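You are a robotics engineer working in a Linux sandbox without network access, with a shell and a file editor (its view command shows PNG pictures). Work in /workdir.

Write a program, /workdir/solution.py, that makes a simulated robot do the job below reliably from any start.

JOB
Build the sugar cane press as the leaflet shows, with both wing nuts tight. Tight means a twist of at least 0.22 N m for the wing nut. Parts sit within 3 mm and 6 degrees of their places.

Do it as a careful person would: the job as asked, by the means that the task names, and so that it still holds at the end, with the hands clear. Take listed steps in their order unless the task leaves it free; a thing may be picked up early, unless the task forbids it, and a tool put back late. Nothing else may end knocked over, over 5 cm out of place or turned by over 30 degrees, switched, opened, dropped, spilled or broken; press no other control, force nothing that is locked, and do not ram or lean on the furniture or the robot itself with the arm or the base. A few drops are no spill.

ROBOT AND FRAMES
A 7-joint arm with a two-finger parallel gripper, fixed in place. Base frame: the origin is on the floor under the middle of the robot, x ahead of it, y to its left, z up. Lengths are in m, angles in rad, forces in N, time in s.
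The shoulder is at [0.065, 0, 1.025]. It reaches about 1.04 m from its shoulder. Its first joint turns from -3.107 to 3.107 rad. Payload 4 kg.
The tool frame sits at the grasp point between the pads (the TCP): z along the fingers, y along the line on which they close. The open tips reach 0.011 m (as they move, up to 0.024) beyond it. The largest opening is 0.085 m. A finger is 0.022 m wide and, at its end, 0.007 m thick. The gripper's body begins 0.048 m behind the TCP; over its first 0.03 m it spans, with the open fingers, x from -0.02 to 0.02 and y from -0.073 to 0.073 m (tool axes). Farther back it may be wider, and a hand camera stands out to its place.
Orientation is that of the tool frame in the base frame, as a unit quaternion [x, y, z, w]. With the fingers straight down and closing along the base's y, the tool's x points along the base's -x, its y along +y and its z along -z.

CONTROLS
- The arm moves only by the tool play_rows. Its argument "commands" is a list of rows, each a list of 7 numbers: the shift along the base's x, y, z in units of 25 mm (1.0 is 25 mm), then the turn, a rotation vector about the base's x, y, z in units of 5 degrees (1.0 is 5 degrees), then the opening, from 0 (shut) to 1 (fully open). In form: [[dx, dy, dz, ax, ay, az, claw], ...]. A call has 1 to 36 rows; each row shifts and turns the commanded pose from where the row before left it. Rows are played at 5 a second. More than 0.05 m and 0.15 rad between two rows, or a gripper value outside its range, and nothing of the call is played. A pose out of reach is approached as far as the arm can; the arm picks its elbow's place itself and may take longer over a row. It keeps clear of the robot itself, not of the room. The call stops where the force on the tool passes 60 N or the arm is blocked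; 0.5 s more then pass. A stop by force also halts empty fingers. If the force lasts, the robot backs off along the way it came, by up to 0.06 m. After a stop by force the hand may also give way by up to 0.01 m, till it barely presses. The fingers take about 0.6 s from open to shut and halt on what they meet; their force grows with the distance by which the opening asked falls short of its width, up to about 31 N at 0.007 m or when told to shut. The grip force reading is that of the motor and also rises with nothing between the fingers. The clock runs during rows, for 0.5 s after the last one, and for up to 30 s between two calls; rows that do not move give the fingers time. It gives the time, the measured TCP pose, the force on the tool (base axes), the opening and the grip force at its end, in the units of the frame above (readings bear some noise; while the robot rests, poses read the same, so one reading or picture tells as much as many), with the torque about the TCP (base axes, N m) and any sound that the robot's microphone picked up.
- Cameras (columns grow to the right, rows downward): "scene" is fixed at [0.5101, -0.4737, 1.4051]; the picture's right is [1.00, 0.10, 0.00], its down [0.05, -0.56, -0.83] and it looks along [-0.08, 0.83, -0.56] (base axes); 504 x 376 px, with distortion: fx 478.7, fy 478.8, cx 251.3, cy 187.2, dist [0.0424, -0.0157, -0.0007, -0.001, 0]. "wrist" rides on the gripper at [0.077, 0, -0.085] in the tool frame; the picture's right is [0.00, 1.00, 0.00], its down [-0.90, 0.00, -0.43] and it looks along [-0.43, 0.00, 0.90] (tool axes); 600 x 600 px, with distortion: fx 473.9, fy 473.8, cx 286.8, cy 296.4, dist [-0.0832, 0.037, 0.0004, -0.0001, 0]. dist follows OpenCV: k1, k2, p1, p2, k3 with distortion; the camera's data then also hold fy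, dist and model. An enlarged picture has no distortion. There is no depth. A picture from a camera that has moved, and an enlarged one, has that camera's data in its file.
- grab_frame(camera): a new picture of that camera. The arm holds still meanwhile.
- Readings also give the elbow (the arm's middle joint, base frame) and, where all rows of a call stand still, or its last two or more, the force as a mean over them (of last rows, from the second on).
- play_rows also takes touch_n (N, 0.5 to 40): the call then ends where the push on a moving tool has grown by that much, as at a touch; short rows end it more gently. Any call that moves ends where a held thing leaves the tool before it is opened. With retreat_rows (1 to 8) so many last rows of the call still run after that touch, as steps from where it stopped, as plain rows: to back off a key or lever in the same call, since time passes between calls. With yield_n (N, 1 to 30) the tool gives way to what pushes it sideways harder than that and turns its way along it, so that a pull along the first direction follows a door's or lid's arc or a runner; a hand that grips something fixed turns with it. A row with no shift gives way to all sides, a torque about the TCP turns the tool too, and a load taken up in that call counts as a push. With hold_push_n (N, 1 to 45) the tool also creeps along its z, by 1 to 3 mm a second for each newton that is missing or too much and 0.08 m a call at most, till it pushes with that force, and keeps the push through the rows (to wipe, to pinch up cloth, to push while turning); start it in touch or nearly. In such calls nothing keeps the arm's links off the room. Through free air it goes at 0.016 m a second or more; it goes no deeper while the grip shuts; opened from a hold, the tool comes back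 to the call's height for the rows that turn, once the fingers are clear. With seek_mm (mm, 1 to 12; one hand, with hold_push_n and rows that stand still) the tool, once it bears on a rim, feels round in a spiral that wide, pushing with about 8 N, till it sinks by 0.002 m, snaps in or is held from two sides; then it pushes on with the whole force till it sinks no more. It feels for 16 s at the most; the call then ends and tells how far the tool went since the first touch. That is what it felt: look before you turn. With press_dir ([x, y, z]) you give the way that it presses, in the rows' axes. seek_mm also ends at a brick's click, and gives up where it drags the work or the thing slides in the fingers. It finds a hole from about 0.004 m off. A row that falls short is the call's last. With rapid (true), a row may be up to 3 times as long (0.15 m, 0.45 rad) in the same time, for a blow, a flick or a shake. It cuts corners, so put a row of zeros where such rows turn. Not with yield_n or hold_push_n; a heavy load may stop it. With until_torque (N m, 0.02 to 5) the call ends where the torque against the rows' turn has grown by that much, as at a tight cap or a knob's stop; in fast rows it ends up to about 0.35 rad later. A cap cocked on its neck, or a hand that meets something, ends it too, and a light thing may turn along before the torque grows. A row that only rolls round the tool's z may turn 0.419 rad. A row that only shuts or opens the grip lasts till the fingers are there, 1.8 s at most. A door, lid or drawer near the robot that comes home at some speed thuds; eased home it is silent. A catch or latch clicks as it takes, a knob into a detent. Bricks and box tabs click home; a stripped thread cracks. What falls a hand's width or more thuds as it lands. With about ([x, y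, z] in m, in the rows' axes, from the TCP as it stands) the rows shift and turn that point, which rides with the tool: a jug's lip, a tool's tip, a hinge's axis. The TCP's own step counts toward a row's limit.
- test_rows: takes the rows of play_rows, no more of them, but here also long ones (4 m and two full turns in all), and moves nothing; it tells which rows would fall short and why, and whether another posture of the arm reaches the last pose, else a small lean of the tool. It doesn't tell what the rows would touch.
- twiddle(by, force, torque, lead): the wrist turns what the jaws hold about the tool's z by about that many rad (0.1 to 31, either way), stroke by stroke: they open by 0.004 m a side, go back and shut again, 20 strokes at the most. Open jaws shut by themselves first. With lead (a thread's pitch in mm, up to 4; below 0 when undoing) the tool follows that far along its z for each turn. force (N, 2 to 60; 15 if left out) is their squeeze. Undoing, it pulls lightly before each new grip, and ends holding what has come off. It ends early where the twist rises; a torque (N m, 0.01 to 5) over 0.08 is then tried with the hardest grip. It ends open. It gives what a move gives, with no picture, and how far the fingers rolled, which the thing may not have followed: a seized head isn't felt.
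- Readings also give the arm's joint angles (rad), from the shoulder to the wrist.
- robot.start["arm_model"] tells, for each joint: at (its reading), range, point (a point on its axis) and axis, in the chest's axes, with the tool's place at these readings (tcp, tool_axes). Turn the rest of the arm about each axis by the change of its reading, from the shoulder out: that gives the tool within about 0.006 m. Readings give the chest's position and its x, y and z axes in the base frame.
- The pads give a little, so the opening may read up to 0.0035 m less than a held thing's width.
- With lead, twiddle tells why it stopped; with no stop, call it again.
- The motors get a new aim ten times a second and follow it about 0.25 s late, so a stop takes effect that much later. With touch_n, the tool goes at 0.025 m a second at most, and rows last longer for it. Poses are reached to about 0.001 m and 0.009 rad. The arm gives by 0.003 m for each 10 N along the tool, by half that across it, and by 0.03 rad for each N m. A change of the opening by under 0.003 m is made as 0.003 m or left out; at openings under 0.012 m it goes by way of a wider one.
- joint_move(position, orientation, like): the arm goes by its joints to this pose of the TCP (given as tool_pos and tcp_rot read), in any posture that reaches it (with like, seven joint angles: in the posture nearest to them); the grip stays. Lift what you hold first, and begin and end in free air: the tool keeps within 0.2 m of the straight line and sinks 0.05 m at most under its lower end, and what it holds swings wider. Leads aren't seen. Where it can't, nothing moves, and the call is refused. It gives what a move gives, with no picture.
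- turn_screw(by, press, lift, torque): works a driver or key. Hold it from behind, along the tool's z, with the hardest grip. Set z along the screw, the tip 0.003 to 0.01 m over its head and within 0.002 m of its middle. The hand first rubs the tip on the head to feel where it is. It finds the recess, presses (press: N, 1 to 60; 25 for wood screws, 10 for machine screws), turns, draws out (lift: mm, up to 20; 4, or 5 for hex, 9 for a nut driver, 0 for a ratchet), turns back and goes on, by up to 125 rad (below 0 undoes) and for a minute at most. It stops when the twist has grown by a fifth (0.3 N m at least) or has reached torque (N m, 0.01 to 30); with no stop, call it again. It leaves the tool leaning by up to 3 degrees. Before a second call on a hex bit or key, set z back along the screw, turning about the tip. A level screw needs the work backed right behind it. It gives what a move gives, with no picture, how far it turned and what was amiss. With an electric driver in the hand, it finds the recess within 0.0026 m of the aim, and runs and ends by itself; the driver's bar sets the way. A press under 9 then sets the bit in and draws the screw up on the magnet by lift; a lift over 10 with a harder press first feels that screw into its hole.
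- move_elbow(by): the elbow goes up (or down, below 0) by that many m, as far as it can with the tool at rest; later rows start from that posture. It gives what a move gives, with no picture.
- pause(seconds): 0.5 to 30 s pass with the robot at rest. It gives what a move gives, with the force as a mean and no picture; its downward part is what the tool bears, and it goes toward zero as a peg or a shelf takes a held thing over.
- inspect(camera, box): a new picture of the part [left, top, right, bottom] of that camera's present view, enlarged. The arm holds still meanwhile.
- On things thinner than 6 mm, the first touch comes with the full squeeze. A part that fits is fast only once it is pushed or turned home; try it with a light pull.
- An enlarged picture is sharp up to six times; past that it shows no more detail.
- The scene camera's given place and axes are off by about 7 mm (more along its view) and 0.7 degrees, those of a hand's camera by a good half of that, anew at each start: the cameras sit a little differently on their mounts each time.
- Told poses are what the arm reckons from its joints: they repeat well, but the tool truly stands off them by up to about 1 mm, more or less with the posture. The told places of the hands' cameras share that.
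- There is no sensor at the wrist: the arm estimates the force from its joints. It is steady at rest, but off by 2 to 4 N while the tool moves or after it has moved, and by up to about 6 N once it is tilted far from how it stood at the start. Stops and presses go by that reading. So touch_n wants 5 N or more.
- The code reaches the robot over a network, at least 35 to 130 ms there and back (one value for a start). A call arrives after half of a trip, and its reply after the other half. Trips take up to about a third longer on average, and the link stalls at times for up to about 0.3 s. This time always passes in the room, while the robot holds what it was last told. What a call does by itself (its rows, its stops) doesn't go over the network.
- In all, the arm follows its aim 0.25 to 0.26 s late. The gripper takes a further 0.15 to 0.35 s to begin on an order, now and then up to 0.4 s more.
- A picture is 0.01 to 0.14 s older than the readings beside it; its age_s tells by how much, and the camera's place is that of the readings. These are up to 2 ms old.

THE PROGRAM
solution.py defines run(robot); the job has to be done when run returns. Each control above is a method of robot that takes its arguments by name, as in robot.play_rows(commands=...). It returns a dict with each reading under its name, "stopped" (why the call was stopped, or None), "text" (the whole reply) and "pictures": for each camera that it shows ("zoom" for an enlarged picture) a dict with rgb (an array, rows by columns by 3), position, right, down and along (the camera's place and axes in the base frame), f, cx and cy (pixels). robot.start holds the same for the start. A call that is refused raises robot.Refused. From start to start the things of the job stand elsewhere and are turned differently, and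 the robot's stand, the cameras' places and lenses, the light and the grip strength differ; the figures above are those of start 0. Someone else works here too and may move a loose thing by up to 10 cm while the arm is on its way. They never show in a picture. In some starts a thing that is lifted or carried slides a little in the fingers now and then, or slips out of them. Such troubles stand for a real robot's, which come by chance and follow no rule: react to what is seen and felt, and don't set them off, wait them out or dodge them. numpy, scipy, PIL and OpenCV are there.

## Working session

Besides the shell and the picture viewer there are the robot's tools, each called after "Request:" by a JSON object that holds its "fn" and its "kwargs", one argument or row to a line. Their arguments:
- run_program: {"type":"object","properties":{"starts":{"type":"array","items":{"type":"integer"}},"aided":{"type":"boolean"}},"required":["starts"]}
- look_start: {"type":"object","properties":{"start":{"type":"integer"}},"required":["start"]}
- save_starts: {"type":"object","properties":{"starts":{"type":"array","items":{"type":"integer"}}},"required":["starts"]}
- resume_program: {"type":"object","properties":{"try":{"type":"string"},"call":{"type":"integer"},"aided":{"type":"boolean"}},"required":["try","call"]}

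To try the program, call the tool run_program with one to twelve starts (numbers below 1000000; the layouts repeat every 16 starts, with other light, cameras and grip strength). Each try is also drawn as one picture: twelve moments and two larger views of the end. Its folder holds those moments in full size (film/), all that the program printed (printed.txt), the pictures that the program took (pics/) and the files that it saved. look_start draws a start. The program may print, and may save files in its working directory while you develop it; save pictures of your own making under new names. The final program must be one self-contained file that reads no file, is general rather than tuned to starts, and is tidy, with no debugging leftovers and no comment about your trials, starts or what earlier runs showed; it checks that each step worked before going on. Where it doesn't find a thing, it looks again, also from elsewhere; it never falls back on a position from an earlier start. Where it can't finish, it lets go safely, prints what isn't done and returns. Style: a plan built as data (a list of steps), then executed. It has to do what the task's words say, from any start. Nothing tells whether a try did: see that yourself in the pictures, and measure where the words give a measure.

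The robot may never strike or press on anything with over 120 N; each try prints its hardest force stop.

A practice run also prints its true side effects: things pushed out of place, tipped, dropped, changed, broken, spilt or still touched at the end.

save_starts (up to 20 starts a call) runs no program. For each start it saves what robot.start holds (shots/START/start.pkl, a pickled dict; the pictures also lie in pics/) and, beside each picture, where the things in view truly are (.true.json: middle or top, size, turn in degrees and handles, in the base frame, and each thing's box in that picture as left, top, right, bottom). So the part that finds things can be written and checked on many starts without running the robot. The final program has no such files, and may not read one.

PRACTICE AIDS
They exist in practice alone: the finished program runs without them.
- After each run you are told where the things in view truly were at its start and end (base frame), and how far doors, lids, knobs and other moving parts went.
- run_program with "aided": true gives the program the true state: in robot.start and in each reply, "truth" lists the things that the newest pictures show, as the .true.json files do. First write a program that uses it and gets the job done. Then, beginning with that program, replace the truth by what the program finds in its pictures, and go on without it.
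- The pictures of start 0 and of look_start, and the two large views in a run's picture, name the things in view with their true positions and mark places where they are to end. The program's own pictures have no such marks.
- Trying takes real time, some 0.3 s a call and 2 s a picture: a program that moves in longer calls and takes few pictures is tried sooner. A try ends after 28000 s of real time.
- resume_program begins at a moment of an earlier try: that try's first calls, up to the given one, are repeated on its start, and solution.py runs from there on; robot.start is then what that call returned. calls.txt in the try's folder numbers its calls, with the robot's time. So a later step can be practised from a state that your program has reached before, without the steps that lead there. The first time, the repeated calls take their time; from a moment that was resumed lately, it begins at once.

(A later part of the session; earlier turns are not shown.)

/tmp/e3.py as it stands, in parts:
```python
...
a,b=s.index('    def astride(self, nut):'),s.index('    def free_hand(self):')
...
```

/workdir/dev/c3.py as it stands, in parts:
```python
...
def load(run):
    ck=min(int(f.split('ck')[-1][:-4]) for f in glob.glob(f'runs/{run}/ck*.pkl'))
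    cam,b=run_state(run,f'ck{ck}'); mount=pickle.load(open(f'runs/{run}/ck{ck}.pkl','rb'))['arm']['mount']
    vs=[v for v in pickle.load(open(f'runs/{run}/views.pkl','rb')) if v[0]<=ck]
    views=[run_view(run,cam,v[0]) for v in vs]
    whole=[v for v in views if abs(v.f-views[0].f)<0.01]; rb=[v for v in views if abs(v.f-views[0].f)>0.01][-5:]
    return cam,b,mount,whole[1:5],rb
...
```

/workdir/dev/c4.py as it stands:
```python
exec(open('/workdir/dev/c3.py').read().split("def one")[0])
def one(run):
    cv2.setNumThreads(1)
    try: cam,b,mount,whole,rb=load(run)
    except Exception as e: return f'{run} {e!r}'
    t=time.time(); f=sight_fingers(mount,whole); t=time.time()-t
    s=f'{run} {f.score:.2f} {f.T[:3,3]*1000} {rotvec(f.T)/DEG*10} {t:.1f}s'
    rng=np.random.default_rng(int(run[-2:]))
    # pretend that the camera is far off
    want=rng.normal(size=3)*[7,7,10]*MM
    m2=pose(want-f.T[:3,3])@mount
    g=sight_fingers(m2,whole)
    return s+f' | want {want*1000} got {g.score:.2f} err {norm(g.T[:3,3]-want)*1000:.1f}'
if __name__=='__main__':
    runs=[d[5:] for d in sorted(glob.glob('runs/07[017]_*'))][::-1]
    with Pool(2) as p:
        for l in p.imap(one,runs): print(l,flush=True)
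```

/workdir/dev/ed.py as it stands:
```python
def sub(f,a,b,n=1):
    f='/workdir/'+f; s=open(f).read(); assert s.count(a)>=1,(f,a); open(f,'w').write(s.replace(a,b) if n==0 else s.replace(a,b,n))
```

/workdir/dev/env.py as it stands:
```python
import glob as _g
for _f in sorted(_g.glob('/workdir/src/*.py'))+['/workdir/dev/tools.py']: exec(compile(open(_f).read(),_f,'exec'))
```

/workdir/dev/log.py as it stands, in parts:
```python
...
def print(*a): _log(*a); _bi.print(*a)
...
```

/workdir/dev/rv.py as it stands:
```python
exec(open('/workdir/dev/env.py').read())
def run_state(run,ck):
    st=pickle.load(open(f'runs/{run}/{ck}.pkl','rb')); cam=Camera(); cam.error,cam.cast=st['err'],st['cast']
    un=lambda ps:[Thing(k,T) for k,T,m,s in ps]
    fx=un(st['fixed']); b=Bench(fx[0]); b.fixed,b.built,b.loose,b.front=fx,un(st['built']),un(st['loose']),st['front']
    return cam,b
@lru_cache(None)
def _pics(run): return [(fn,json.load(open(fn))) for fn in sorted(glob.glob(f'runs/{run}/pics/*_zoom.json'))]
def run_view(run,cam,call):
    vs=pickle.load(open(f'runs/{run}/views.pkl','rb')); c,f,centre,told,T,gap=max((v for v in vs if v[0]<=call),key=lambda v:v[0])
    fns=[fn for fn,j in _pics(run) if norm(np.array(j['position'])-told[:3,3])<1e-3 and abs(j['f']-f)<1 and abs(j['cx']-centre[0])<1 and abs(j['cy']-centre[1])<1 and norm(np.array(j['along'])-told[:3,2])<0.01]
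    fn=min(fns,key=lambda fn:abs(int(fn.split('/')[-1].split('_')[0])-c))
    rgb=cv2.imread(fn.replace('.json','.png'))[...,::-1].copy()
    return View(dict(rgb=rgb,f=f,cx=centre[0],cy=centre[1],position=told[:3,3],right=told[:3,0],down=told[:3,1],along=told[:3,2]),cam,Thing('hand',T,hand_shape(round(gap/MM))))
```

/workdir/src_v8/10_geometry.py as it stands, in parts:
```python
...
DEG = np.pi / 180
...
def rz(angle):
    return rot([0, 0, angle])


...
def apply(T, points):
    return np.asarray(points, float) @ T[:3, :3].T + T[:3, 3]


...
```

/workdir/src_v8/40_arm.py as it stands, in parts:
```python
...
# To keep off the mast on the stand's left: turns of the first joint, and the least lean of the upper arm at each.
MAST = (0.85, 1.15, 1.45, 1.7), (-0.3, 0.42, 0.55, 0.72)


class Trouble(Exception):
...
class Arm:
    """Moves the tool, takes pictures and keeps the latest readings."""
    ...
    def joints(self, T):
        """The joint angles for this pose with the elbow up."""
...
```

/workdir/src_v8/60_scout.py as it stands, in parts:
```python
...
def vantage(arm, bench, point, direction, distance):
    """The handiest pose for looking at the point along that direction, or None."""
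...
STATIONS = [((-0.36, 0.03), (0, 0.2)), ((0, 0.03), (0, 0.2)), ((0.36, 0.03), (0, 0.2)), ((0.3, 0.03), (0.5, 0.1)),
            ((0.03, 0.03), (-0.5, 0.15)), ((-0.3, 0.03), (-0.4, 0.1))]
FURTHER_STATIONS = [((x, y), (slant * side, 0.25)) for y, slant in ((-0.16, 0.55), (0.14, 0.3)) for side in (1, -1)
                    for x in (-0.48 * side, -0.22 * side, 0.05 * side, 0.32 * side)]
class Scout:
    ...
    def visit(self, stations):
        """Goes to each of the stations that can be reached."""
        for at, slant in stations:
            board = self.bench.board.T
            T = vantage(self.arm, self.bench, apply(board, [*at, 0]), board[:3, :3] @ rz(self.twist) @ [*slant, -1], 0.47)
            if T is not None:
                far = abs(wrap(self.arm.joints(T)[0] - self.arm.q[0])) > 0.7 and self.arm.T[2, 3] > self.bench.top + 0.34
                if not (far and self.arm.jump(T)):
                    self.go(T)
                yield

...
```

```bash
cd /workdir; OMP_NUM_THREADS=1 OPENBLAS_NUM_THREADS=1 timeout 570 python3 dev/c4.py | cut -c1-140
```

```text
077_start99 0.69 [-1.1 -5.6  3.3] [-0.1  0.9  3.9] 7.1s | want [ 0.6 -3.3  0.5] got 0.69 err 0.0
077_start98 0.70 [ 0.4  0.9 -3. ] [ 0.6 -1.8  1.6] 7.0s | want [-7.6 -8.7  5.6] got 0.70 err 0.0
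077_start97 0.75 [ 4.7  1.6 -2.5] [-2.1  2.6 -2.4] 7.6s | want [-1.8  8.1 -4.3] got 0.75 err 0.0
077_start96 0.76 [ 7.5  1.2 -3.7] [-2.7  1.7  2. ] 7.5s | want [-6.4 10.  -8.2] got 0.76 err 0.0
077_start95 0.78 [  0.7  -1.9 -10.6] [ 0.   1.7 -0.2] 7.7s | want [-1.4 -1.7 21.1] got 0.78 err 0.0
077_start94 0.79 [  7.4   0.8 -11.9] [0.7 0.3 2.6] 8.2s | want [ 7.1  3.6 -6.6] got 0.79 err 0.0
077_start93 0.75 [-1.9 -3.  -2. ] [4.2 3.2 3.7] 7.4s | want [ 7.8 -5.7 11.8] got 0.75 err 0.0
077_start91 0.77 [-2.3 -2.1 -4.9] [ 3.6 -5.9 -1.5] 7.1s | want [  0.9   5.1 -13.1] got 0.77 err 0.0
077_start90 0.70 [ 1.6 -1.  -0.3] [-4.  -1.9 -7.4] 7.8s | want [12.7 -3.3 -1.1] got 0.70 err 0.0
077_start87 0.79 [ 6.1 -0.5 -4.4] [ 0.7  5.3 -2.2] 7.3s | want [ 3.4 -0.9  4.8] got 0.79 err 0.0
077_start86 0.75 [0.7 4.4 0.1] [-5.2  1.9  1.2] 8.6s | want [-11.5  -1.8   6.7] got 0.75 err 0.0
077_start85 0.73 [-0.6 -0.8  1.6] [1.  1.6 0.2] 7.8s | want [ 9.1 -7.8 -9.3] got 0.73 err 0.0
071_start92 0.76 [-2.6 -0.8 -4.2] [ 1.4 -0.6  3.3] 8.1s | want [-17.1  -7.1 -13.5] got 0.76 err 0.0
071_start89 0.74 [ 3.  -0.4  3.5] [2.2 1.5 2.3] 8.1s | want [-3.6 -1.9 10.8] got 0.74 err 0.0
071_start88 0.73 [-0.5  0.5  8.4] [-2.1  3.1 -1.9] 8.0s | want [ -5.1  -3.8 -10.6] got 0.73 err 0.0
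071_start84 0.73 [ 4.9  1.6 -6.9] [-0.8  0.3  3.1] 7.8s | want [-10.8  -2.5 -23.7] got 0.73 err 0.0
071_start83 0.75 [ 2.  -3.5 -6. ] [ 1.2  6.  -0.8] 7.3s | want [-10.3  -2.9  -0.4] got 0.75 err 0.0
071_start82 0.72 [ 1.1 -2.5 -2. ] [-3.1  4.  -2.5] 7.3s | want [12.1  7.2 11.1] got 0.72 err 0.0
071_start81 0.74 [ 5.8  2.3 -2.6] [ 0.2 -3.3  0.1] 7.8s | want [ 4.   5.4 -7.2] got 0.74 err 0.0
071_start80 0.69 [-2.1  0.5  2.8] [ 3.4  0.3 -3.4] 8.1s | want [ 6.7 -2.9 -5.8] got 0.69 err 0.0
071_start79 0.70 [0.4 2.1 5.1] [-5.4  0.3 -0.5] 7.4s | want [ 4.3 -5.1  4.1] got 0.70 err 0.0
071_start78 0.72 [-3.2  0.5  4.2] [-0.9 -0.9  0.2] 8.4s | want [-4.7  2.8 -3.8] got 0.72 err 0.0
071_start77 0.75 [-0.   3.7 -5.6] [ 1.  -3.1  0.9] 7.0s | want [ 3.  -4.  26.5] got 0.75 err 0.0
071_start75 0.76 [ 0.5 -2.3 -4. ] [-1.8 -4.4  4.9] 7.1s | want [-7.8  2.8  4.1] got 0.76 err 0.0
070_start74 0.72 [-2.5 -4.3 -3.1] [ 1.2 -2.5 -2.7] 7.0s | want [1.7 1.4 7.4] got 0.72 err 0.0
070_start73 0.75 [2.6 3.  1.3] [ 1.5  2.3 -1.1] 7.7s | want [-7.7  5.4 -3.8] got 0.75 err 0.0
070_start72 0.68 [ 1.7 -2.5  2.4] [ 0.8 -1.1  4.8] 6.5s | want [-7.  -0.2  5.9] got 0.68 err 0.0
070_start71 0.72 [-5.  -0.3  3.3] [1.  2.9 1.8] 6.5s | want [ 0.3  3.6 -1.1] got 0.72 err 0.0
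070_start70 0.74 [ 1.2 -4.7 -3. ] [-2.3  0.6 -1.3] 6.4s | want [-0.6 -7.1  9.1] got 0.74 err 0.0
070_start69 0.70 [-1.7  0.   1.7] [-0.6  4.2 -1.2] 7.3s | want [ 5.   2.4 26.6] got 0.70 err 0.0
070_start67 0.72 [-2.4  0.9  4.1] [ 1.4 -1.4  1.9] 7.2s | want [-4.   0.1 -1.1] got 0.72 err 0.0
070_start66 0.75 [-1.7 -0.2 -2.6] [-2.9  1.7  2.6] 7.2s | want [ 3.8 -3.8 -4.9] got 0.75 err 0.0
070_start65 0.72 [-1.5  1.4  1.3] [ 1.  -0.3 -0.9] 7.8s | want [-7.8  1.4 12.4] got 0.72 err 0.0
070_start58 0.72 [-2.7  0.5  0.2] [ 2.2 -1.5  0.1] 7.7s | want [ -4.    0.6 -21.1] got 0.72 err 0.0
070_start55 0.79 [-0.9  2.  -6. ] [-0.1 -2.5 -0.2] 7.4s | want [  5.9 -20.8  -3.1] got 0.43 err 14.5
070_start54 0.75 [ 3.7 -2.6 -1.9] [-2.2 -0.1  1. ] 7.6s | want [-6.8 -1.4 12.5] got 0.75 err 0.0
```

```bash
cd /workdir; sed -n '1,15p;50,52p;182,225p;260,266p' runs/077_start99/log.txt | cut -c1-250
cat > dev/q5.py <<'E'
exec(open('/workdir/dev/rv.py').read())
np.set_printoptions(precision=2,suppress=True,linewidth=200)
seen=set()
for run in [d[5:] for d in sorted(glob.glob('runs/07[017]_*'))]:
    n=int(run.split('start')[1])%16
    if n in seen: continue
    try:
        ck=min(int(f.split('ck')[-1][:-4]) for f in glob.glob(f'runs/{run}/ck*.pkl'))
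        a=Arm.__new__(Arm); a.__dict__.update(pickle.load(open(f'runs/{run}/ck{ck}.pkl','rb'))['arm']); cam,b=run_state(run,f'ck{ck}')
    except Exception as e: continue
    seen.add(n); a.state={'joint angles':[0,0,0,1,0,1,0]}
    for tw in (0,100,200):
        out=[]
        for at,slant in STATIONS+FURTHER_STATIONS:
            T=vantage(a,b,apply(b.board.T,[*at,0]),b.board.T[:3,:3]@rz(tw*DEG)@[*slant,-1],0.47)
            out.append('  - ' if T is None else f'{a.joints(T)[0]:4.1f}' if a.joints(T)[0]>1.65 else '  . ')
        if any(o.strip() not in '.' for o in out): print(f'{n:2d} {tw:3d}',''.join(out))
E
python3 dev/q5.py
```

```text
[0s c0] == find the press
[9s c4]   scan +plate[-164, -5, 123]t59m0.29
[13s c7]   scan -plate[-164, -5, 123]t59m0.29 +bar[-4, -123, 34]t0m0.54
[16s c9]   scan +plate[268, 109, 13]t0m0.63
[40s c23] bearings base [407.8 364.9 757.5] yaw -45.2 lean [0. 0.] cam [ 5.   0.3 -3.5] [-0.6  2.4 -2.9] front 0.199 leaflet ['[-302.8  218.4  -12. ] yaw -3.4 lean [ 0. -0.]']
[40s c23] == find the parts
[46s c36]   scan +bush[-404, -130, 10]t1m0.61 +bush[-249, 72, 10]t1m0.68 +bush[-413, 30, 10]t1m0.60 +bush[-336, -50, 10]t0m0.64 +bush[-352, 106, 10]t1m0.64 +bush[-392, -30, 10]t0m0.67 +roller[-193, 124, 64]t0m0.36 +roller[-313, 23, 64]t0m0.36
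[55s c80]   scan +plate[271, 115, 15]t0m0.48 +bar[0, -114, 35]t0m0.53
[71s c131]   scan +gear[214, -155, 6]t0m0.53 +gear[312, -82, 9]t7m0.59 +gear[423, -14, 6]t0m0.56
[94s c143]   scan +roller[-96, 163, 64]t3m0.30
[100s c147]   study roller score 0.50 moved 0.6 tilt 0 [-192.1  124.     0. ] yaw 66.9 lean [0.1 0.1]
[110s c166]   study roller score 0.50 moved 0.3 tilt 0 [-312.7   22.9    0. ] yaw 119.7 lean [0.1 0.1]
[136s c232]   scan +nut[107, 165, 9]t89m0.36
[143s c236]   study roller score 0.49 moved 0.4 tilt 0 [-96.6 163.1   0. ] yaw 82.9 lean [0.2 0.1]
[171s c285]   study nut score 0.53 moved 1.1 tilt 90 [ 95.5 166.6   8.5] yaw 81.2 lean [13.2 89.2]
[224s c405]   scan +nut[308, -166, 8]t94m0.35
[249s c424]   study nut score 0.45 moved 1.7 tilt 89 [ 317.1 -168.2    8.4] yaw -102.2 lean [-16.  -87.6]
[249s c424] survey {'bush': 6, 'roller': 3, 'plate': 1, 'bar': 1, 'gear': 3, 'nut': 2}
[609s c776] == put on the left wing nut
[621s c801]   study nut score 0.47 moved 2.8 tilt 90 [ 95.1 163.7   8.5] yaw 100.9 lean [12.3 89.6]
[621s c801]   plan w11.9 play 6.0 lean 8 up 35 5.0s
[629s c803]    reach_round nut 0.57 shift [0.1 0.6 0. ] turn [-0.1 -0.4 -0.1]
[632s c805]    guarded8 free left [0.3 0.2 0. ] F [-0.4  0.8 -0.4]
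[635s c809]    load 0.32/0.33 gap 11.8 shift [ 0.1  0.3 -0.1] turn [-0.  -0.3 -0.1]
[646s c814]    load 0.36/0.40 gap 11.8 shift [ 0.1 -0.1 -0.2] turn [0.5 0.1 0.5]
[650s c816]    guarded6 free left [-0.1 -0.5  3.5] F [-3.2  3.2 -0.8]
[657s c821]   put [ 391.5 -131.     0. ] yaw -155.0 lean [-0. -0.]
[665s c861]   scan -nut[306, -166, 9]t89m0.40 -nut[391, -131, 11]t0m1.00 +nut[388, -108, 8]t123m0.51
[679s c865]   study nut score 0.49 moved 23.0 tilt 123 [ 387.6 -117.6   13.5] yaw 179.5 lean [-122.6    2.6]
[679s c865]   plan w37.5 play 6.0 lean 3 up 90 5.0s
[690s c868]    reach_round nut 0.60 shift [-1.1 -1.   0. ] turn [-0.   0.7 -1.4]
[694s c870]    guarded8 free left [ 0.5 -0.6 -0.4] F [-0.9  1.1  0.6]
[696s c872]    guarded6 free left [ 0.3 -0.3  2.2] F [-0.2  0.6  2. ]
[701s c877]    load 0.36/0.39 gap 38.1 shift [-0.2  0.2  0.2] turn [-0.8  1.   0.7]
[705s c879]    load 0.33/0.33 gap 38.1 shift [-0.  -0.   0.1] turn [-0.3 -0.  -0.2]
[709s c882]    guarded6 free left [0.6 0.2 2.6] F [-3.3  2.4 -0.4]
[712s c885]   put [357.6  11.4   8.5] yaw -135.0 lean [-63.6 -63.7]
[724s c902]   study nut score 0.49 moved 2.1 tilt 91 [356.    9.8   8.6] yaw -155.7 lean [-65.1 -63.2]
[724s c902]   plan w11.9 play 6.0 lean 8 up 35 4.7s
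[735s c906]    reach_round nut 0.57 shift [-0.4  0.4 -0. ] turn [ 0.4  0.9 -0.3]
[738s c908]    guarded8 free left [-0.6 -0.2  0.4] F [-1.4  0.7  0.6]
[741s c912]    load 0.45/0.41 gap 11.8 shift [-0.3  0.1  0.1] turn [ 0.3 -0.5 -0. ]
[745s c914]    load 0.50/0.50 gap 11.8 shift [-0. -0.  0.] turn [-0.2  0.4  0.2]
[749s c917]    guarded6 free left [ 0.9 -0.6  3.2] F [-1.5  3.1 -0.1]
[756s c922]   put [295.2  -2.3   0. ] yaw -135.0 lean [-0. -0.]
[766s c943]   study nut score 0.55 moved 3.2 tilt 1 [298.3  -3.7   0.2] yaw -135.4 lean [-1.2 -0.4]
[766s c943]   plan w37.5 play 6.0 lean 1 up None 1.5s
[771s c945]    reach_round nut 0.59 shift [ 0. -0. -0.] turn [-0.2 -0.3  0.4]
[774s c947]    guarded8 free left [0.1 0.7 0.1] F [-0.5  0.7  0.1]
[778s c951]    load 0.16/0.18 gap 38.1 shift [-0.4  0.2 -0.2] turn [-1.2  0.5 -0.1]
[782s c954]    load 0.41/0.38 gap 38.1 shift [ 0.1  0.  -0.2] turn [-0.3  1.   0.4]
[782s c955]    track_base base 0.59 shift [-0.1  0.2  0. ] turn [-0.  -0.   0.1]
[788s c958]    guarded9 free left [-0.2 -0.1  3.7] F [-0.4  0.5 -0.3]
[791s c962]    placed nut 0.50 fill 0.68 shown 1.00
[791s c962]    in place: [-0.3 -0.5  0. ] yaw -179.2 lean [-0.9 -0.2]
[791s c962] == put on the right wing nut
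[797s c968]    call pause stop:  F [-2.8  3.7 -0.5] gap 85.1 q3 -0.85 
[797s c973]   scan -nut[-85, 311, 7]t92m0.26 -nut[-34, 276, 7]t111m0.23
[797s c973]    trouble: the nut is not where it was seen
To put on the right wing nut: the nut is not where it was seen.
[797s c973] !! recover
[806s c980]    in place: None
[924s c1259]   scan +nut[331, -181, -1]t1m0.32
[947s c1274]   study nut score 0.46 moved 0.6 tilt 1 [ 330.9 -182.   -11.8] yaw 144.1 lean [-0.4 -1. ]
[947s c1274] survey {'bar': 1, 'gear': 3, 'nut': 1}
[957s c1291]   study nut score 0.47 moved 0.4 tilt 1 [ 330.6 -182.3  -11.9] yaw 144.1 lean [-0.4 -0.9]
[957s c1291]   plan w37.5 play 6.0 lean 1 up None 1.5s
[966s c1295]    reach_round nut 0.57 shift [-0.9  0.3  0. ] turn [1.  0.9 0.2]
[968s c1297]    guarded8 free left [ 0.5 -0.   0.1] F [-1.6  1.5 -0.6]
 1   0   .   .   .   .   .   .  2.1 1.7  .   .   .   .   .   .  1.7  .   .   .   .   .   .   . 
 1 100   .   .   .   .   .   .  1.9  .   .   .   .   .   .   .   .   .   .   .   .   .   .   . 
 1 200   .   .   .   .   .   .   .   .   .   .   .   .   .  1.8  .   .   .   .   .   .   .   . 
 2   0   .   .   .   .   .   .  2.1 2.2  .   .   .   .   .   .  1.7  .   .   .   .   .   .   . 
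 2 100   .   .   .   .   .   .  1.9  .   .   .   .   .   .   .   .   .   .   .   .   .   .   . 
 2 200   .   .   .   .   .   .   .   .   .   .   .   .   .  1.8  .   .   .   .   .   .   .   . 
 3   0   .   .   .   .   .   .  2.2 2.3  .   .   .   .   .   .  1.8  .   .   .   .   .   .   . 
 3 100   .   .   .   .   .   .  2.1  -   .   .   .   .   .   .   .   .   .   .   .   .   .   . 
 3 200   .   .   .   .   .   .   .   .   .   .   .   .   .  1.9  .   .   .   .   .   .   .   . 
 9   0   .   .   .   .   .   .  2.2 1.9  -   .   .   .   .   .  1.8  .   .   .   .   .   .   . 
 9 100   .   .   .   .   .   .  2.2  .   .   .   .   .   .   .   .   .   .   .   .   .   .   . 
 9 200   .   .   .   .   .  1.7  .   .   .   .   .   .   .  2.0  .   .   .   .   .   .   .   . 
11   0   .   .   .   .   .   .  2.2 2.3  .   .   .   .   .   .  1.8  .   .   .   .   .   .   . 
11 100   .   .   .   .   .   .  2.1  -   .   .   .   .   .   .   .   .   .   .   .   .   .   . 
11 200   .   .   .   .   .   .   .   .   .   .   .   .   .  2.0  .   .   .   .   .   .   .   . 
15   0   .   .   .   .   .   .  2.2 2.3  .   .   .   .   .   .  1.8  .   .   .   .   .   .   . 
15 100   .   .   .   .   .   .  2.5  .   .   .   .   .   .   .  1.7  .   .   .   .   .   .   . 
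15 200   .   .   .   .   .  1.7  .   .   .   .   .   .   .  2.0  .   .   .   .   .   .   .   . 
 0   0   .   .   .   .   .   .  2.1 1.7  .   .   .   .   .   .  1.7  .   .   .   .   .   .   . 
 0 100   .   .   .   .   .   .  1.7  .   .   .   .   .   .   .   .   .   .   .   .   .   .   . 
 0 200   .   .   .   .   .   .   .   .   .   .   .   .   .  1.8  .   .   .   .   .   .   .   . 
 4   0   .   .   .   .   .   .  2.1 1.8  .   .   .   .   .   .  1.7  .   .   .   .   .   .   . 
 4 100   .   .   .   .   .   .  2.0  .   .   .   .   .   .   .  1.7  .   .   .   .   .   .   . 
 4 200   .   .   .   .   .  1.7  .   .   .   .   .   .   .  1.9  .   .   .   .   .   .   .   . 
12   0   .   .   .   .   .   .  2.2 1.9  -   .   .   .   .   .  1.8  .   .   .   .   .   .   . 
12 100   .   .   .   .   .   .  2.2  .   .   .   .   .   .   .   .   .   .   .   .   .   .   . 
12 200   .   .   .   .   .  1.7  .   .   .   .   .   .   .  2.0  .   .   .   .   .   .   .   . 
```

```bash
cd /workdir; python3 - <<'E'
exec(open('/workdir/dev/ed.py').read())
sub('src/60_scout.py','''        """Goes to each of the stations that can be reached."""''','''        """Goes to each of the stations that can be reached without winding round the mast."""''')
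sub('src/60_scout.py','''            if T is not None:
                far = abs(''','''            if T is not None and self.arm.joints(T)[0] < PAST_MAST:
                far = abs(''')
sub('src/40_arm.py','''(-0.3, 0.42, 0.55, 0.72)
''','''(-0.3, 0.42, 0.55, 0.72)
PAST_MAST = 1.95
''')
E
rm -rf src_v9; cp -r src src_v9; python3 dev/build.py dev/log.py; python3 -c "import ast;ast.parse(open('solution.py').read())"
```

```text
2297 lines
```

Request:
{"fn": "run_program", "kwargs": {
  "starts": [94,101,102,103,104,105,106,107,108,109,110,111]
}}

```text
start 94: the program ran to its end; ended at 1377 s after 1060 calls; force stops 0; side effects: none; picture: runs/078_start94/film.png
truly, at the start (base frame, m): red press base middle [0.485, -0.08, 0.817], turned -90.0 degrees; brass bush middle [0.335, 0.257, 0.762], turned 176.0 degrees; brass bush middle [0.592, 0.025, 0.762], turned 108.0 degrees; fluted roller middle [0.293, 0.108, 0.816], turned -160.0 degrees; iron gear middle [0.474, -0.297, 0.758], turned -90.0 degrees; brass bush middle [0.426, 0.4, 0.75], turned -137.0 degrees; brass bush middle [0.29, 0.201, 0.762], turned 125.0 degrees; fluted roller middle [0.423, 0.292, 0.816], turned -168.0 degrees; iron gear middle [0.432, -0.36, 0.758], turned 87.0 degrees; brass bush middle [0.556, 0.197, 0.762], turned 99.0 degrees; brass bush middle [0.51, 0.275, 0.762], turned -90.0 degrees; fluted roller middle [0.606, 0.112, 0.816], turned 136.0 degrees; iron gear middle [0.329, -0.291, 0.758], turned 7.0 degrees; red top plate middle [0.565, -0.35, 0.766], turned -90.0 degrees; turning bar middle [0.335, -0.08, 0.787], turned -90.0 degrees; wing nut middle [0.32, -0.364, 0.76], turned -50.0 degrees
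truly, at the end (base frame, m): red press base middle [0.485, -0.08, 0.817], turned -90.0 degrees; fluted roller middle [0.479, -0.049, 0.84], turned -170.0 degrees; iron gear middle [0.48, -0.11, 0.882], turned 12.0 degrees; fluted roller middle [0.48, -0.111, 0.84], turned 101.0 degrees; iron gear middle [0.479, -0.049, 0.882], turned 101.0 degrees; iron gear middle [0.511, -0.08, 0.882], turned 1.0 degrees; red top plate middle [0.495, -0.079, 0.862], turned -90.0 degrees; turning bar middle [0.51, -0.079, 0.923], turned -90.0 degrees; wing nut middle [0.495, 0.012, 0.879], turned -126.0 degrees; wing nut middle [0.495, -0.172, 0.879], turned 57.0 degrees; green work board middle [0.45, -0.08, 0.756], turned -90.0 degrees; bar rest middle [0.339, -0.08, 0.762], turned -90.0 degrees
To fit the lower right bush: the bush is not in the fingers.
To put on the right wing nut: the nut is not in the fingers.
To fit the back gear: the gear is not in the fingers.
The press is built.

start 101: the program ran to its end; ended at 1602 s after 1204 calls; force stops 0; side effects: none; picture: runs/078_start101/film.png
truly, at the start (base frame, m): red press base middle [0.585, 0.12, 0.817], turned -90.0 degrees; brass bush middle [0.494, 0.573, 0.753], turned -171.0 degrees; brass bush middle [0.594, 0.598, 0.75], turned -16.0 degrees; fluted roller middle [0.426, 0.464, 0.816], turned 54.0 degrees; iron gear middle [0.373, 0.036, 0.755], turned 17.0 degrees; brass bush middle [0.689, 0.528, 0.762], turned -116.0 degrees; brass bush middle [0.594, 0.462, 0.762], turned 71.0 degrees; fluted roller middle [0.54, 0.43, 0.773], turned 1.0 degrees; iron gear middle [0.427, -0.046, 0.758], turned -97.0 degrees; brass bush middle [0.709, 0.464, 0.762], turned -64.0 degrees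; brass bush middle [0.669, 0.298, 0.762], turned 124.0 degrees; fluted roller middle [0.655, 0.376, 0.816], turned -109.0 degrees; iron gear middle [0.583, -0.171, 0.758], turned 169.0 degrees; red top plate middle [0.665, -0.15, 0.766], turned -90.0 degrees; turning bar middle [0.435, 0.12, 0.787], turned -90.0 degrees; wing nut middle [0.437, -0.249, 0.76], turned -80.0 degrees
truly, at the end (base frame, m): red press base middle [0.585, 0.12, 0.817], turned -90.0 degrees; fluted roller middle [0.58, 0.09, 0.84], turned 13.0 degrees; iron gear middle [0.58, 0.09, 0.882], turned 101.0 degrees; fluted roller middle [0.579, 0.151, 0.84], turned 11.0 degrees; iron gear middle [0.611, 0.121, 0.882], turned -88.0 degrees; iron gear middle [0.58, 0.151, 0.882], turned 101.0 degrees; red top plate middle [0.595, 0.121, 0.862], turned -90.0 degrees; turning bar middle [0.61, 0.121, 0.923], turned -90.0 degrees; wing nut middle [0.595, 0.028, 0.879], turned -125.0 degrees; wing nut middle [0.595, 0.212, 0.879], turned -123.0 degrees; green work board middle [0.55, 0.12, 0.756], turned -90.0 degrees; bar rest middle [0.439, 0.12, 0.762], turned -90.0 degrees; cane press leaflet middle [0.876, 0.383, 0.873], turned -92.0 degrees
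To fit the left roller: the roller is not in the fingers.
To put on the right wing nut: the nut is not in the fingers.
To fit the right gear: the gear is not in the fingers.
The press is built.

start 102: the program ran to its end; ended at 1262 s after 979 calls; force stops 0; side effects: none; picture: runs/078_start102/film.png
truly, at the start (base frame, m): red press base middle [0.486, -0.034, 0.817], turned -89.0 degrees; brass bush middle [0.285, 0.183, 0.762], turned -143.0 degrees; brass bush middle [0.294, 0.237, 0.762], turned 82.0 degrees; fluted roller middle [0.485, 0.255, 0.816], turned 171.0 degrees; iron gear middle [0.377, -0.225, 0.758], turned -142.0 degrees; brass bush middle [0.398, 0.346, 0.762], turned 57.0 degrees; brass bush middle [0.488, 0.353, 0.762], turned -4.0 degrees; fluted roller middle [0.567, 0.389, 0.816], turned -23.0 degrees; iron gear middle [0.277, -0.257, 0.756], turned -135.0 degrees; brass bush middle [0.542, 0.3, 0.762], turned 156.0 degrees; brass bush middle [0.613, 0.246, 0.762], turned -46.0 degrees; fluted roller middle [0.562, 0.151, 0.816], turned 128.0 degrees; iron gear middle [0.43, -0.406, 0.758], turned -104.0 degrees; red top plate middle [0.568, -0.303, 0.766], turned -89.0 degrees; turning bar middle [0.336, -0.036, 0.787], turned -89.0 degrees; wing nut middle [0.597, -0.045, 0.76], turned -144.0 degrees
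truly, at the end (base frame, m): red press base middle [0.487, -0.034, 0.817], turned -89.0 degrees; fluted roller middle [0.481, -0.003, 0.84], turned 101.0 degrees; iron gear middle [0.512, -0.034, 0.882], turned -89.0 degrees; fluted roller middle [0.482, -0.065, 0.84], turned -79.0 degrees; iron gear middle [0.482, -0.065, 0.882], turned 102.0 degrees; iron gear middle [0.48, -0.003, 0.882], turned -78.0 degrees; red top plate middle [0.497, -0.034, 0.862], turned -89.0 degrees; turning bar middle [0.512, -0.034, 0.923], turned 91.0 degrees; wing nut middle [0.496, 0.058, 0.879], turned 54.0 degrees; wing nut middle [0.497, -0.126, 0.879], turned 60.0 degrees; green work board middle [0.451, -0.034, 0.756], turned -89.0 degrees; bar rest middle [0.34, -0.035, 0.762], turned -89.0 degrees; cane press leaflet middle [0.774, 0.219, 0.873], turned -94.0 degrees
To fit the lower back bush: the bush is not in the fingers.
The press is built.

start 103: the program ran to its end; ended at 1573 s after 1274 calls; force stops 0; side effects: none; picture: runs/078_start103/film.png
truly, at the start (base frame, m): red press base middle [0.535, 0.12, 0.817], turned -90.0 degrees; brass bush middle [0.553, 0.524, 0.762], turned 120.0 degrees; brass bush middle [0.364, 0.459, 0.762], turned -37.0 degrees; fluted roller middle [0.412, 0.376, 0.816], turned 139.0 degrees; iron gear middle [0.655, 0.165, 0.758], turned 167.0 degrees; brass bush middle [0.495, 0.456, 0.762], turned -122.0 degrees; brass bush middle [0.32, 0.387, 0.753], turned -105.0 degrees; fluted roller middle [0.458, 0.26, 0.773], turned -55.0 degrees; iron gear middle [0.503, -0.277, 0.758], turned -156.0 degrees; brass bush middle [0.617, 0.332, 0.762], turned -50.0 degrees; brass bush middle [0.641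, 0.397, 0.762], turned 64.0 degrees; fluted roller middle [0.65, 0.474, 0.816], turned 30.0 degrees; iron gear middle [0.418, -0.221, 0.758], turned 119.0 degrees; red top plate middle [0.615, -0.15, 0.766], turned -90.0 degrees; turning bar middle [0.385, 0.12, 0.787], turned -90.0 degrees; wing nut middle [0.322, 0.089, 0.75], turned 23.0 degrees
truly, at the end (base frame, m): red press base middle [0.534, 0.12, 0.817], turned -90.0 degrees; iron gear middle [0.561, 0.12, 0.882], turned -179.0 degrees; fluted roller middle [0.53, 0.151, 0.84], turned 11.0 degrees; iron gear middle [0.53, 0.088, 0.882], turned -79.0 degrees; fluted roller middle [0.529, 0.088, 0.84], turned 12.0 degrees; iron gear middle [0.53, 0.151, 0.882], turned 101.0 degrees; red top plate middle [0.545, 0.12, 0.862], turned -90.0 degrees; turning bar middle [0.561, 0.119, 0.923], turned -90.0 degrees; wing nut middle [0.544, 0.212, 0.879], turned 56.0 degrees; wing nut middle [0.544, 0.028, 0.879], turned 57.0 degrees; green work board middle [0.499, 0.12, 0.756], turned -90.0 degrees; bar rest middle [0.388, 0.12, 0.762], turned -90.0 degrees; cane press leaflet middle [0.827, 0.388, 0.873], turned -87.0 degrees
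To fit the right roller: no roller is in sight.
To fit the right roller: no roller is in sight.
The press is built.

start 104: the program ran to its end; ended at 1283 s after 983 calls; force stops 0; side effects: none; picture: runs/078_start104/film.png
truly, at the start (base frame, m): red press base middle [0.539, 0.082, 0.817], turned -81.0 degrees; brass bush middle [0.343, 0.544, 0.75], turned -105.0 degrees; brass bush middle [0.285, 0.438, 0.762], turned -24.0 degrees; fluted roller middle [0.271, 0.299, 0.804], turned 0.0 degrees; iron gear middle [0.376, -0.306, 0.758], turned 136.0 degrees; brass bush middle [0.397, 0.475, 0.762], turned -139.0 degrees; brass bush middle [0.463, 0.476, 0.762], turned 17.0 degrees; fluted roller middle [0.493, 0.357, 0.816], turned -77.0 degrees; iron gear middle [0.441, -0.095, 0.758], turned -9.0 degrees; brass bush middle [0.582, 0.265, 0.762], turned -38.0 degrees; brass bush middle [0.537, 0.424, 0.762], turned 0.0 degrees; fluted roller middle [0.581, 0.337, 0.816], turned 138.0 degrees; iron gear middle [0.314, -0.208, 0.758], turned -90.0 degrees; red top plate middle [0.565, -0.2, 0.766], turned -90.0 degrees; turning bar middle [0.335, 0.07, 0.787], turned -90.0 degrees; wing nut middle [0.294, -0.127, 0.76], turned -106.0 degrees
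truly, at the end (base frame, m): red press base middle [0.539, 0.082, 0.817], turned -81.0 degrees; fluted roller middle [0.538, 0.051, 0.84], turned -68.0 degrees; iron gear middle [0.538, 0.05, 0.882], turned -160.0 degrees; fluted roller middle [0.527, 0.112, 0.84], turned -69.0 degrees; iron gear middle [0.564, 0.085, 0.882], turned 9.0 degrees; iron gear middle [0.528, 0.112, 0.882], turned -69.0 degrees; red top plate middle [0.548, 0.083, 0.862], turned -80.0 degrees; turning bar middle [0.563, 0.084, 0.923], turned -81.0 degrees; wing nut middle [0.533, 0.174, 0.879], turned 64.0 degrees; wing nut middle [0.563, -0.007, 0.879], turned -114.0 degrees; green work board middle [0.45, 0.07, 0.756], turned -90.0 degrees; bar rest middle [0.339, 0.07, 0.762], turned -90.0 degrees; cane press leaflet middle [0.813, 0.299, 0.873], turned -82.0 degrees
To fit the upper left bush: the bush is not in the fingers.
To put on the right wing nut: there is no place to put the nut down.
To fit the right gear: the gear is not in the fingers.
The press is built.

start 105: the program ran to its end; ended at 1416 s after 1027 calls; force stops 0; side effects: none; picture: runs/078_start105/film.png
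truly, at the start (base frame, m): red press base middle [0.329, 0.428, 0.817], turned -45.0 degrees; brass bush middle [-0.073, 0.547, 0.762], turned 110.0 degrees; brass bush middle [-0.033, 0.65, 0.762], turned 92.0 degrees; fluted roller middle [0.215, 0.5, 0.8], turned -143.0 degrees; iron gear middle [0.484, 0.142, 0.758], turned 138.0 degrees; brass bush middle [0.137, 0.781, 0.762], turned -108.0 degrees; brass bush middle [0.014, 0.747, 0.753], turned -76.0 degrees; fluted roller middle [0.034, 0.443, 0.816], turned -164.0 degrees; iron gear middle [0.468, 0.293, 0.758], turned 43.0 degrees; brass bush middle [0.203, 0.711, 0.762], turned -101.0 degrees; brass bush middle [0.096, 0.696, 0.762], turned -45.0 degrees; fluted roller middle [0.257, 0.686, 0.773], turned -35.0 degrees; iron gear middle [0.616, 0.118, 0.758], turned 48.0 degrees; red top plate middle [0.576, 0.293, 0.766], turned -45.0 degrees; turning bar middle [0.223, 0.322, 0.787], turned -45.0 degrees; wing nut middle [0.508, 0.048, 0.76], turned -37.0 degrees
truly, at the end (base frame, m): red press base middle [0.329, 0.428, 0.817], turned -45.0 degrees; fluted roller middle [0.303, 0.446, 0.84], turned 56.0 degrees; iron gear middle [0.348, 0.402, 0.882], turned -124.0 degrees; iron gear middle [0.347, 0.446, 0.882], turned 46.0 degrees; fluted roller middle [0.347, 0.402, 0.84], turned -34.0 degrees; iron gear middle [0.303, 0.447, 0.882], turned 55.0 degrees; red top plate middle [0.336, 0.434, 0.862], turned -45.0 degrees; turning bar middle [0.347, 0.446, 0.923], turned -45.0 degrees; wing nut middle [0.401, 0.37, 0.879], turned 101.0 degrees; wing nut middle [0.271, 0.5, 0.879], turned -76.0 degrees; green work board middle [0.304, 0.403, 0.756], turned -45.0 degrees; bar rest middle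 [0.225, 0.325, 0.762], turned -45.0 degrees; cane press leaflet middle [0.362, 0.822, 0.873], turned -48.0 degrees
To fit the top plate: the plate is not in the fingers.
The press is built.

start 106: the program ran to its end; ended at 1554 s after 1164 calls; force stops 0; side effects: none; picture: runs/078_start106/film.png
truly, at the start (base frame, m): red press base middle [0.585, 0.12, 0.817], turned -90.0 degrees; brass bush middle [0.382, 0.501, 0.762], turned -80.0 degrees; brass bush middle [0.662, 0.567, 0.753], turned 51.0 degrees; fluted roller middle [0.415, 0.439, 0.816], turned 60.0 degrees; iron gear middle [0.538, -0.079, 0.758], turned 48.0 degrees; brass bush middle [0.548, 0.482, 0.762], turned 101.0 degrees; brass bush middle [0.504, 0.546, 0.762], turned 173.0 degrees; fluted roller middle [0.433, 0.366, 0.816], turned -52.0 degrees; iron gear middle [0.376, -0.043, 0.757], turned 77.0 degrees; brass bush middle [0.627, 0.453, 0.762], turned -177.0 degrees; brass bush middle [0.664, 0.382, 0.762], turned -16.0 degrees; fluted roller middle [0.694, 0.487, 0.816], turned -117.0 degrees; iron gear middle [0.563, -0.317, 0.755], turned -43.0 degrees; red top plate middle [0.665, -0.15, 0.766], turned -90.0 degrees; turning bar middle [0.435, 0.12, 0.787], turned -90.0 degrees; wing nut middle [0.563, -0.161, 0.76], turned -152.0 degrees
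truly, at the end (base frame, m): red press base middle [0.585, 0.12, 0.817], turned -90.0 degrees; fluted roller middle [0.58, 0.151, 0.84], turned 12.0 degrees; iron gear middle [0.612, 0.12, 0.882], turned 1.0 degrees; iron gear middle [0.58, 0.151, 0.882], turned 12.0 degrees; fluted roller middle [0.58, 0.089, 0.84], turned -169.0 degrees; iron gear middle [0.58, 0.088, 0.882], turned 101.0 degrees; red top plate middle [0.596, 0.12, 0.862], turned -90.0 degrees; turning bar middle [0.612, 0.12, 0.923], turned -90.0 degrees; wing nut middle [0.595, 0.212, 0.879], turned 56.0 degrees; wing nut middle [0.595, 0.028, 0.879], turned 50.0 degrees; green work board middle [0.55, 0.12, 0.756], turned -90.0 degrees; bar rest middle [0.439, 0.12, 0.762], turned -90.0 degrees; cane press leaflet middle [0.874, 0.363, 0.873], turned -81.0 degrees
To fit the lower left bush: the bush is not in the fingers.
To fit the lower right bush: the bush is not in the fingers.
To fit the upper right bush: the bush is not in the fingers.
To fit the left gear: the gear is not in the fingers.
To fit the right gear: the gear is not in the fingers.
The press is built.

start 107: the program ran to its end; ended at 1613 s after 1158 calls; force stops 0; side effects: none; picture: runs/078_start107/film.png
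truly, at the start (base frame, m): red press base middle [0.4, 0.361, 0.817], turned -44.0 degrees; brass bush middle [0.149, 0.696, 0.762], turned -171.0 degrees; brass bush middle [0.192, 0.534, 0.762], turned 78.0 degrees; fluted roller middle [0.068, 0.413, 0.816], turned -107.0 degrees; iron gear middle [0.606, 0.14, 0.758], turned -158.0 degrees; brass bush middle [0.136, 0.439, 0.762], turned 120.0 degrees; brass bush middle [0.143, 0.625, 0.762], turned 118.0 degrees; fluted roller middle [-0.111, 0.592, 0.761], turned 46.0 degrees; iron gear middle [0.51, 0.113, 0.758], turned -24.0 degrees; brass bush middle [0.29, 0.586, 0.762], turned 51.0 degrees; brass bush middle [0.23, 0.684, 0.762], turned 77.0 degrees; fluted roller middle [0.382, 0.549, 0.773], turned -71.0 degrees; iron gear middle [0.681, 0.02, 0.754], turned 72.0 degrees; red top plate middle [0.649, 0.23, 0.766], turned -44.0 degrees; turning bar middle [0.295, 0.254, 0.787], turned -44.0 degrees; wing nut middle [0.56, -0.017, 0.76], turned 96.0 degrees
truly, at the end (base frame, m): red press base middle [0.399, 0.361, 0.817], turned -44.0 degrees; iron gear middle [0.374, 0.379, 0.882], turned -124.0 degrees; fluted roller middle [0.419, 0.335, 0.84], turned -32.0 degrees; iron gear middle [0.419, 0.379, 0.882], turned -44.0 degrees; fluted roller middle [0.374, 0.379, 0.84], turned 58.0 degrees; iron gear middle [0.42, 0.335, 0.882], turned -123.0 degrees; red top plate middle [0.408, 0.368, 0.862], turned -44.0 degrees; turning bar middle [0.419, 0.38, 0.923], turned -44.0 degrees; wing nut middle [0.472, 0.304, 0.879], turned -80.0 degrees; wing nut middle [0.341, 0.432, 0.879], turned 103.0 degrees; green work board middle [0.375, 0.336, 0.756], turned -44.0 degrees; bar rest middle [0.298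, 0.256, 0.762], turned -44.0 degrees; cane press leaflet middle [0.464, 0.736, 0.873], turned -51.0 degrees
To put on the left wing nut: the nut won't stand upright.
To put on the left wing nut: the nut is not where it was seen.
The press is built.

start 108: the program ran to its end; ended at 1259 s after 955 calls; force stops 0; side effects: none; picture: runs/078_start108/film.png
truly, at the start (base frame, m): red press base middle [0.35, 0.437, 0.817], turned 154.0 degrees; brass bush middle [0.052, 0.653, 0.762], turned 177.0 degrees; brass bush middle [-0.039, 0.521, 0.762], turned -46.0 degrees; fluted roller middle [0.085, 0.366, 0.804], turned 7.0 degrees; iron gear middle [0.43, 0.245, 0.758], turned 153.0 degrees; brass bush middle [0.077, 0.53, 0.762], turned 54.0 degrees; brass bush middle [-0.006, 0.488, 0.762], turned 127.0 degrees; fluted roller middle [0.144, 0.638, 0.816], turned -72.0 degrees; iron gear middle [0.509, 0.219, 0.758], turned -45.0 degrees; brass bush middle [0.124, 0.75, 0.762], turned -98.0 degrees; brass bush middle [0.236, 0.665, 0.762], turned -164.0 degrees; fluted roller middle [0.205, 0.587, 0.818], turned -45.0 degrees; iron gear middle [0.576, 0.09, 0.758], turned -107.0 degrees; red top plate middle [0.576, 0.293, 0.766], turned -45.0 degrees; turning bar middle [0.223, 0.322, 0.787], turned -45.0 degrees; wing nut middle [0.474, 0.31, 0.76], turned -71.0 degrees
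truly, at the end (base frame, m): red press base middle [0.349, 0.437, 0.817], turned 154.0 degrees; fluted roller middle [0.379, 0.427, 0.84], turned -15.0 degrees; iron gear middle [0.338, 0.413, 0.882], turned 154.0 degrees; fluted roller middle [0.324, 0.455, 0.84], turned -105.0 degrees; iron gear middle [0.38, 0.427, 0.882], turned -106.0 degrees; fluted roller middle [0.338, 0.414, 0.84], turned -27.0 degrees; iron gear middle [0.324, 0.454, 0.882], turned -15.0 degrees; red top plate middle [0.345, 0.427, 0.862], turned 154.0 degrees; turning bar middle [0.339, 0.414, 0.923], turned -27.0 degrees; wing nut middle [0.427, 0.387, 0.879], turned 114.0 degrees; wing nut middle [0.262, 0.469, 0.879], turned 121.0 degrees; green work board middle [0.304, 0.402, 0.756], turned -45.0 degrees; bar rest middle [0.225, 0.324, 0.762], turned -45.0 degrees
The press is built.

start 109: the program ran to its end; ended at 1157 s after 872 calls; force stops 0; side effects: none; picture: runs/078_start109/film.png
truly, at the start (base frame, m): red press base middle [0.553, 0.074, 0.817], turned -4.0 degrees; brass bush middle [0.632, 0.19, 0.762], turned 61.0 degrees; brass bush middle [0.337, 0.169, 0.762], turned -108.0 degrees; fluted roller middle [0.489, 0.343, 0.816], turned 70.0 degrees; iron gear middle [0.454, -0.16, 0.758], turned -169.0 degrees; brass bush middle [0.615, 0.463, 0.753], turned 161.0 degrees; brass bush middle [0.363, 0.415, 0.762], turned -74.0 degrees; fluted roller middle [0.515, 0.281, 0.816], turned 92.0 degrees; iron gear middle [0.407, -0.365, 0.758], turned -58.0 degrees; brass bush middle [0.63, 0.384, 0.762], turned 31.0 degrees; brass bush middle [0.612, 0.247, 0.762], turned 7.0 degrees; fluted roller middle [0.56, 0.22, 0.818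], turned -90.0 degrees; iron gear middle [0.404, -0.234, 0.758], turned -25.0 degrees; red top plate middle [0.615, -0.25, 0.766], turned -90.0 degrees; turning bar middle [0.385, 0.02, 0.787], turned -90.0 degrees; wing nut middle [0.678, -0.095, 0.75], turned -39.0 degrees
truly, at the end (base frame, m): red press base middle [0.553, 0.074, 0.817], turned -4.0 degrees; fluted roller middle [0.583, 0.066, 0.84], turned 7.0 degrees; iron gear middle [0.555, 0.099, 0.882], turned -95.0 degrees; fluted roller middle [0.521, 0.071, 0.84], turned 95.0 degrees; iron gear middle [0.583, 0.067, 0.882], turned -83.0 degrees; fluted roller middle [0.555, 0.099, 0.84], turned -94.0 degrees; iron gear middle [0.521, 0.07, 0.882], turned 7.0 degrees; red top plate middle [0.554, 0.084, 0.862], turned -4.0 degrees; turning bar middle [0.555, 0.1, 0.923], turned -4.0 degrees; wing nut middle [0.462, 0.091, 0.879], turned -42.0 degrees; wing nut middle [0.645, 0.078, 0.879], turned 145.0 degrees; green work board middle [0.5, 0.02, 0.756], turned -90.0 degrees; bar rest middle [0.389, 0.02, 0.762], turned -90.0 degrees; cane press leaflet middle [0.84, 0.262, 0.873], turned -98.0 degrees
The press is built.

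start 110: the program ran to its end; ended at 1185 s after 935 calls; force stops 0; side effects: none; picture: runs/078_start110/film.png
truly, at the start (base frame, m): red press base middle [0.485, -0.08, 0.817], turned -90.0 degrees; brass bush middle [0.335, 0.257, 0.762], turned 176.0 degrees; brass bush middle [0.592, 0.025, 0.762], turned 108.0 degrees; fluted roller middle [0.293, 0.108, 0.816], turned -160.0 degrees; iron gear middle [0.474, -0.297, 0.758], turned -90.0 degrees; brass bush middle [0.426, 0.4, 0.75], turned -137.0 degrees; brass bush middle [0.29, 0.201, 0.762], turned 125.0 degrees; fluted roller middle [0.423, 0.292, 0.816], turned -168.0 degrees; iron gear middle [0.432, -0.36, 0.758], turned 87.0 degrees; brass bush middle [0.556, 0.197, 0.762], turned 99.0 degrees; brass bush middle [0.51, 0.275, 0.762], turned -90.0 degrees; fluted roller middle [0.606, 0.112, 0.816], turned 136.0 degrees; iron gear middle [0.329, -0.291, 0.758], turned 7.0 degrees; red top plate middle [0.565, -0.35, 0.766], turned -90.0 degrees; turning bar middle [0.335, -0.08, 0.787], turned -90.0 degrees; wing nut middle [0.32, -0.364, 0.76], turned -50.0 degrees
truly, at the end (base frame, m): red press base middle [0.484, -0.08, 0.817], turned -90.0 degrees; fluted roller middle [0.479, -0.049, 0.84], turned -168.0 degrees; iron gear middle [0.511, -0.08, 0.882], turned -89.0 degrees; brass bush middle [0.479, -0.112, 0.866], turned 130.0 degrees; fluted roller middle [0.479, -0.112, 0.84], turned 100.0 degrees; iron gear middle [0.479, -0.111, 0.882], turned -169.0 degrees; brass bush middle [0.479, -0.049, 0.784], turned 53.0 degrees; iron gear middle [0.479, -0.049, 0.882], turned 11.0 degrees; red top plate middle [0.495, -0.08, 0.862], turned -90.0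 degrees; turning bar middle [0.511, -0.08, 0.923], turned -90.0 degrees; wing nut middle [0.494, 0.012, 0.879], turned -129.0 degrees; wing nut middle [0.494, -0.172, 0.879], turned -128.0 degrees; green work board middle [0.449, -0.08, 0.756], turned -90.0 degrees; bar rest middle [0.338, -0.08, 0.762], turned -90.0 degrees
The press is built.

start 111: the program ran to its end; ended at 1156 s after 885 calls; force stops 0; side effects: none; picture: runs/078_start111/film.png
truly, at the start (base frame, m): red press base middle [0.366, 0.39, 0.817], turned -45.0 degrees; brass bush middle [0.153, 0.602, 0.762], turned -134.0 degrees; brass bush middle [0.002, 0.499, 0.762], turned -8.0 degrees; fluted roller middle [0.077, 0.529, 0.773], turned 42.0 degrees; iron gear middle [0.424, 0.499, 0.758], turned -50.0 degrees; brass bush middle [0.15, 0.301, 0.753], turned 11.0 degrees; brass bush middle [0.12, 0.716, 0.762], turned -168.0 degrees; fluted roller middle [0.052, 0.617, 0.816], turned -19.0 degrees; iron gear middle [0.504, 0.423, 0.758], turned -60.0 degrees; brass bush middle [0.208, 0.68, 0.762], turned 11.0 degrees; brass bush middle [0.134, 0.66, 0.762], turned -45.0 degrees; fluted roller middle [0.279, 0.64, 0.816], turned 103.0 degrees; iron gear middle [0.521, 0.13, 0.758], turned -101.0 degrees; red top plate middle [0.612, 0.254, 0.766], turned -45.0 degrees; turning bar middle [0.211, 0.458, 0.787], turned 42.0 degrees; wing nut middle [0.682, 0.082, 0.751], turned -103.0 degrees
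truly, at the end (base frame, m): red press base middle [0.365, 0.389, 0.817], turned -45.0 degrees; fluted roller middle [0.382, 0.363, 0.84], turned -34.0 degrees; iron gear middle [0.384, 0.406, 0.882], turned -46.0 degrees; fluted roller middle [0.339, 0.407, 0.84], turned -34.0 degrees; iron gear middle [0.338, 0.407, 0.882], turned -124.0 degrees; iron gear middle [0.383, 0.362, 0.882], turned 56.0 degrees; red top plate middle [0.373, 0.396, 0.862], turned -45.0 degrees; turning bar middle [0.383, 0.406, 0.923], turned -46.0 degrees; wing nut middle [0.308, 0.462, 0.879], turned -81.0 degrees; wing nut middle [0.437, 0.331, 0.879], turned 91.0 degrees; green work board middle [0.34, 0.365, 0.756], turned -45.0 degrees; bar rest middle [0.261, 0.287, 0.762], turned -45.0 degrees; cane press leaflet middle [0.412, 0.753, 0.873], turned -53.0 degrees
The press is built.
```

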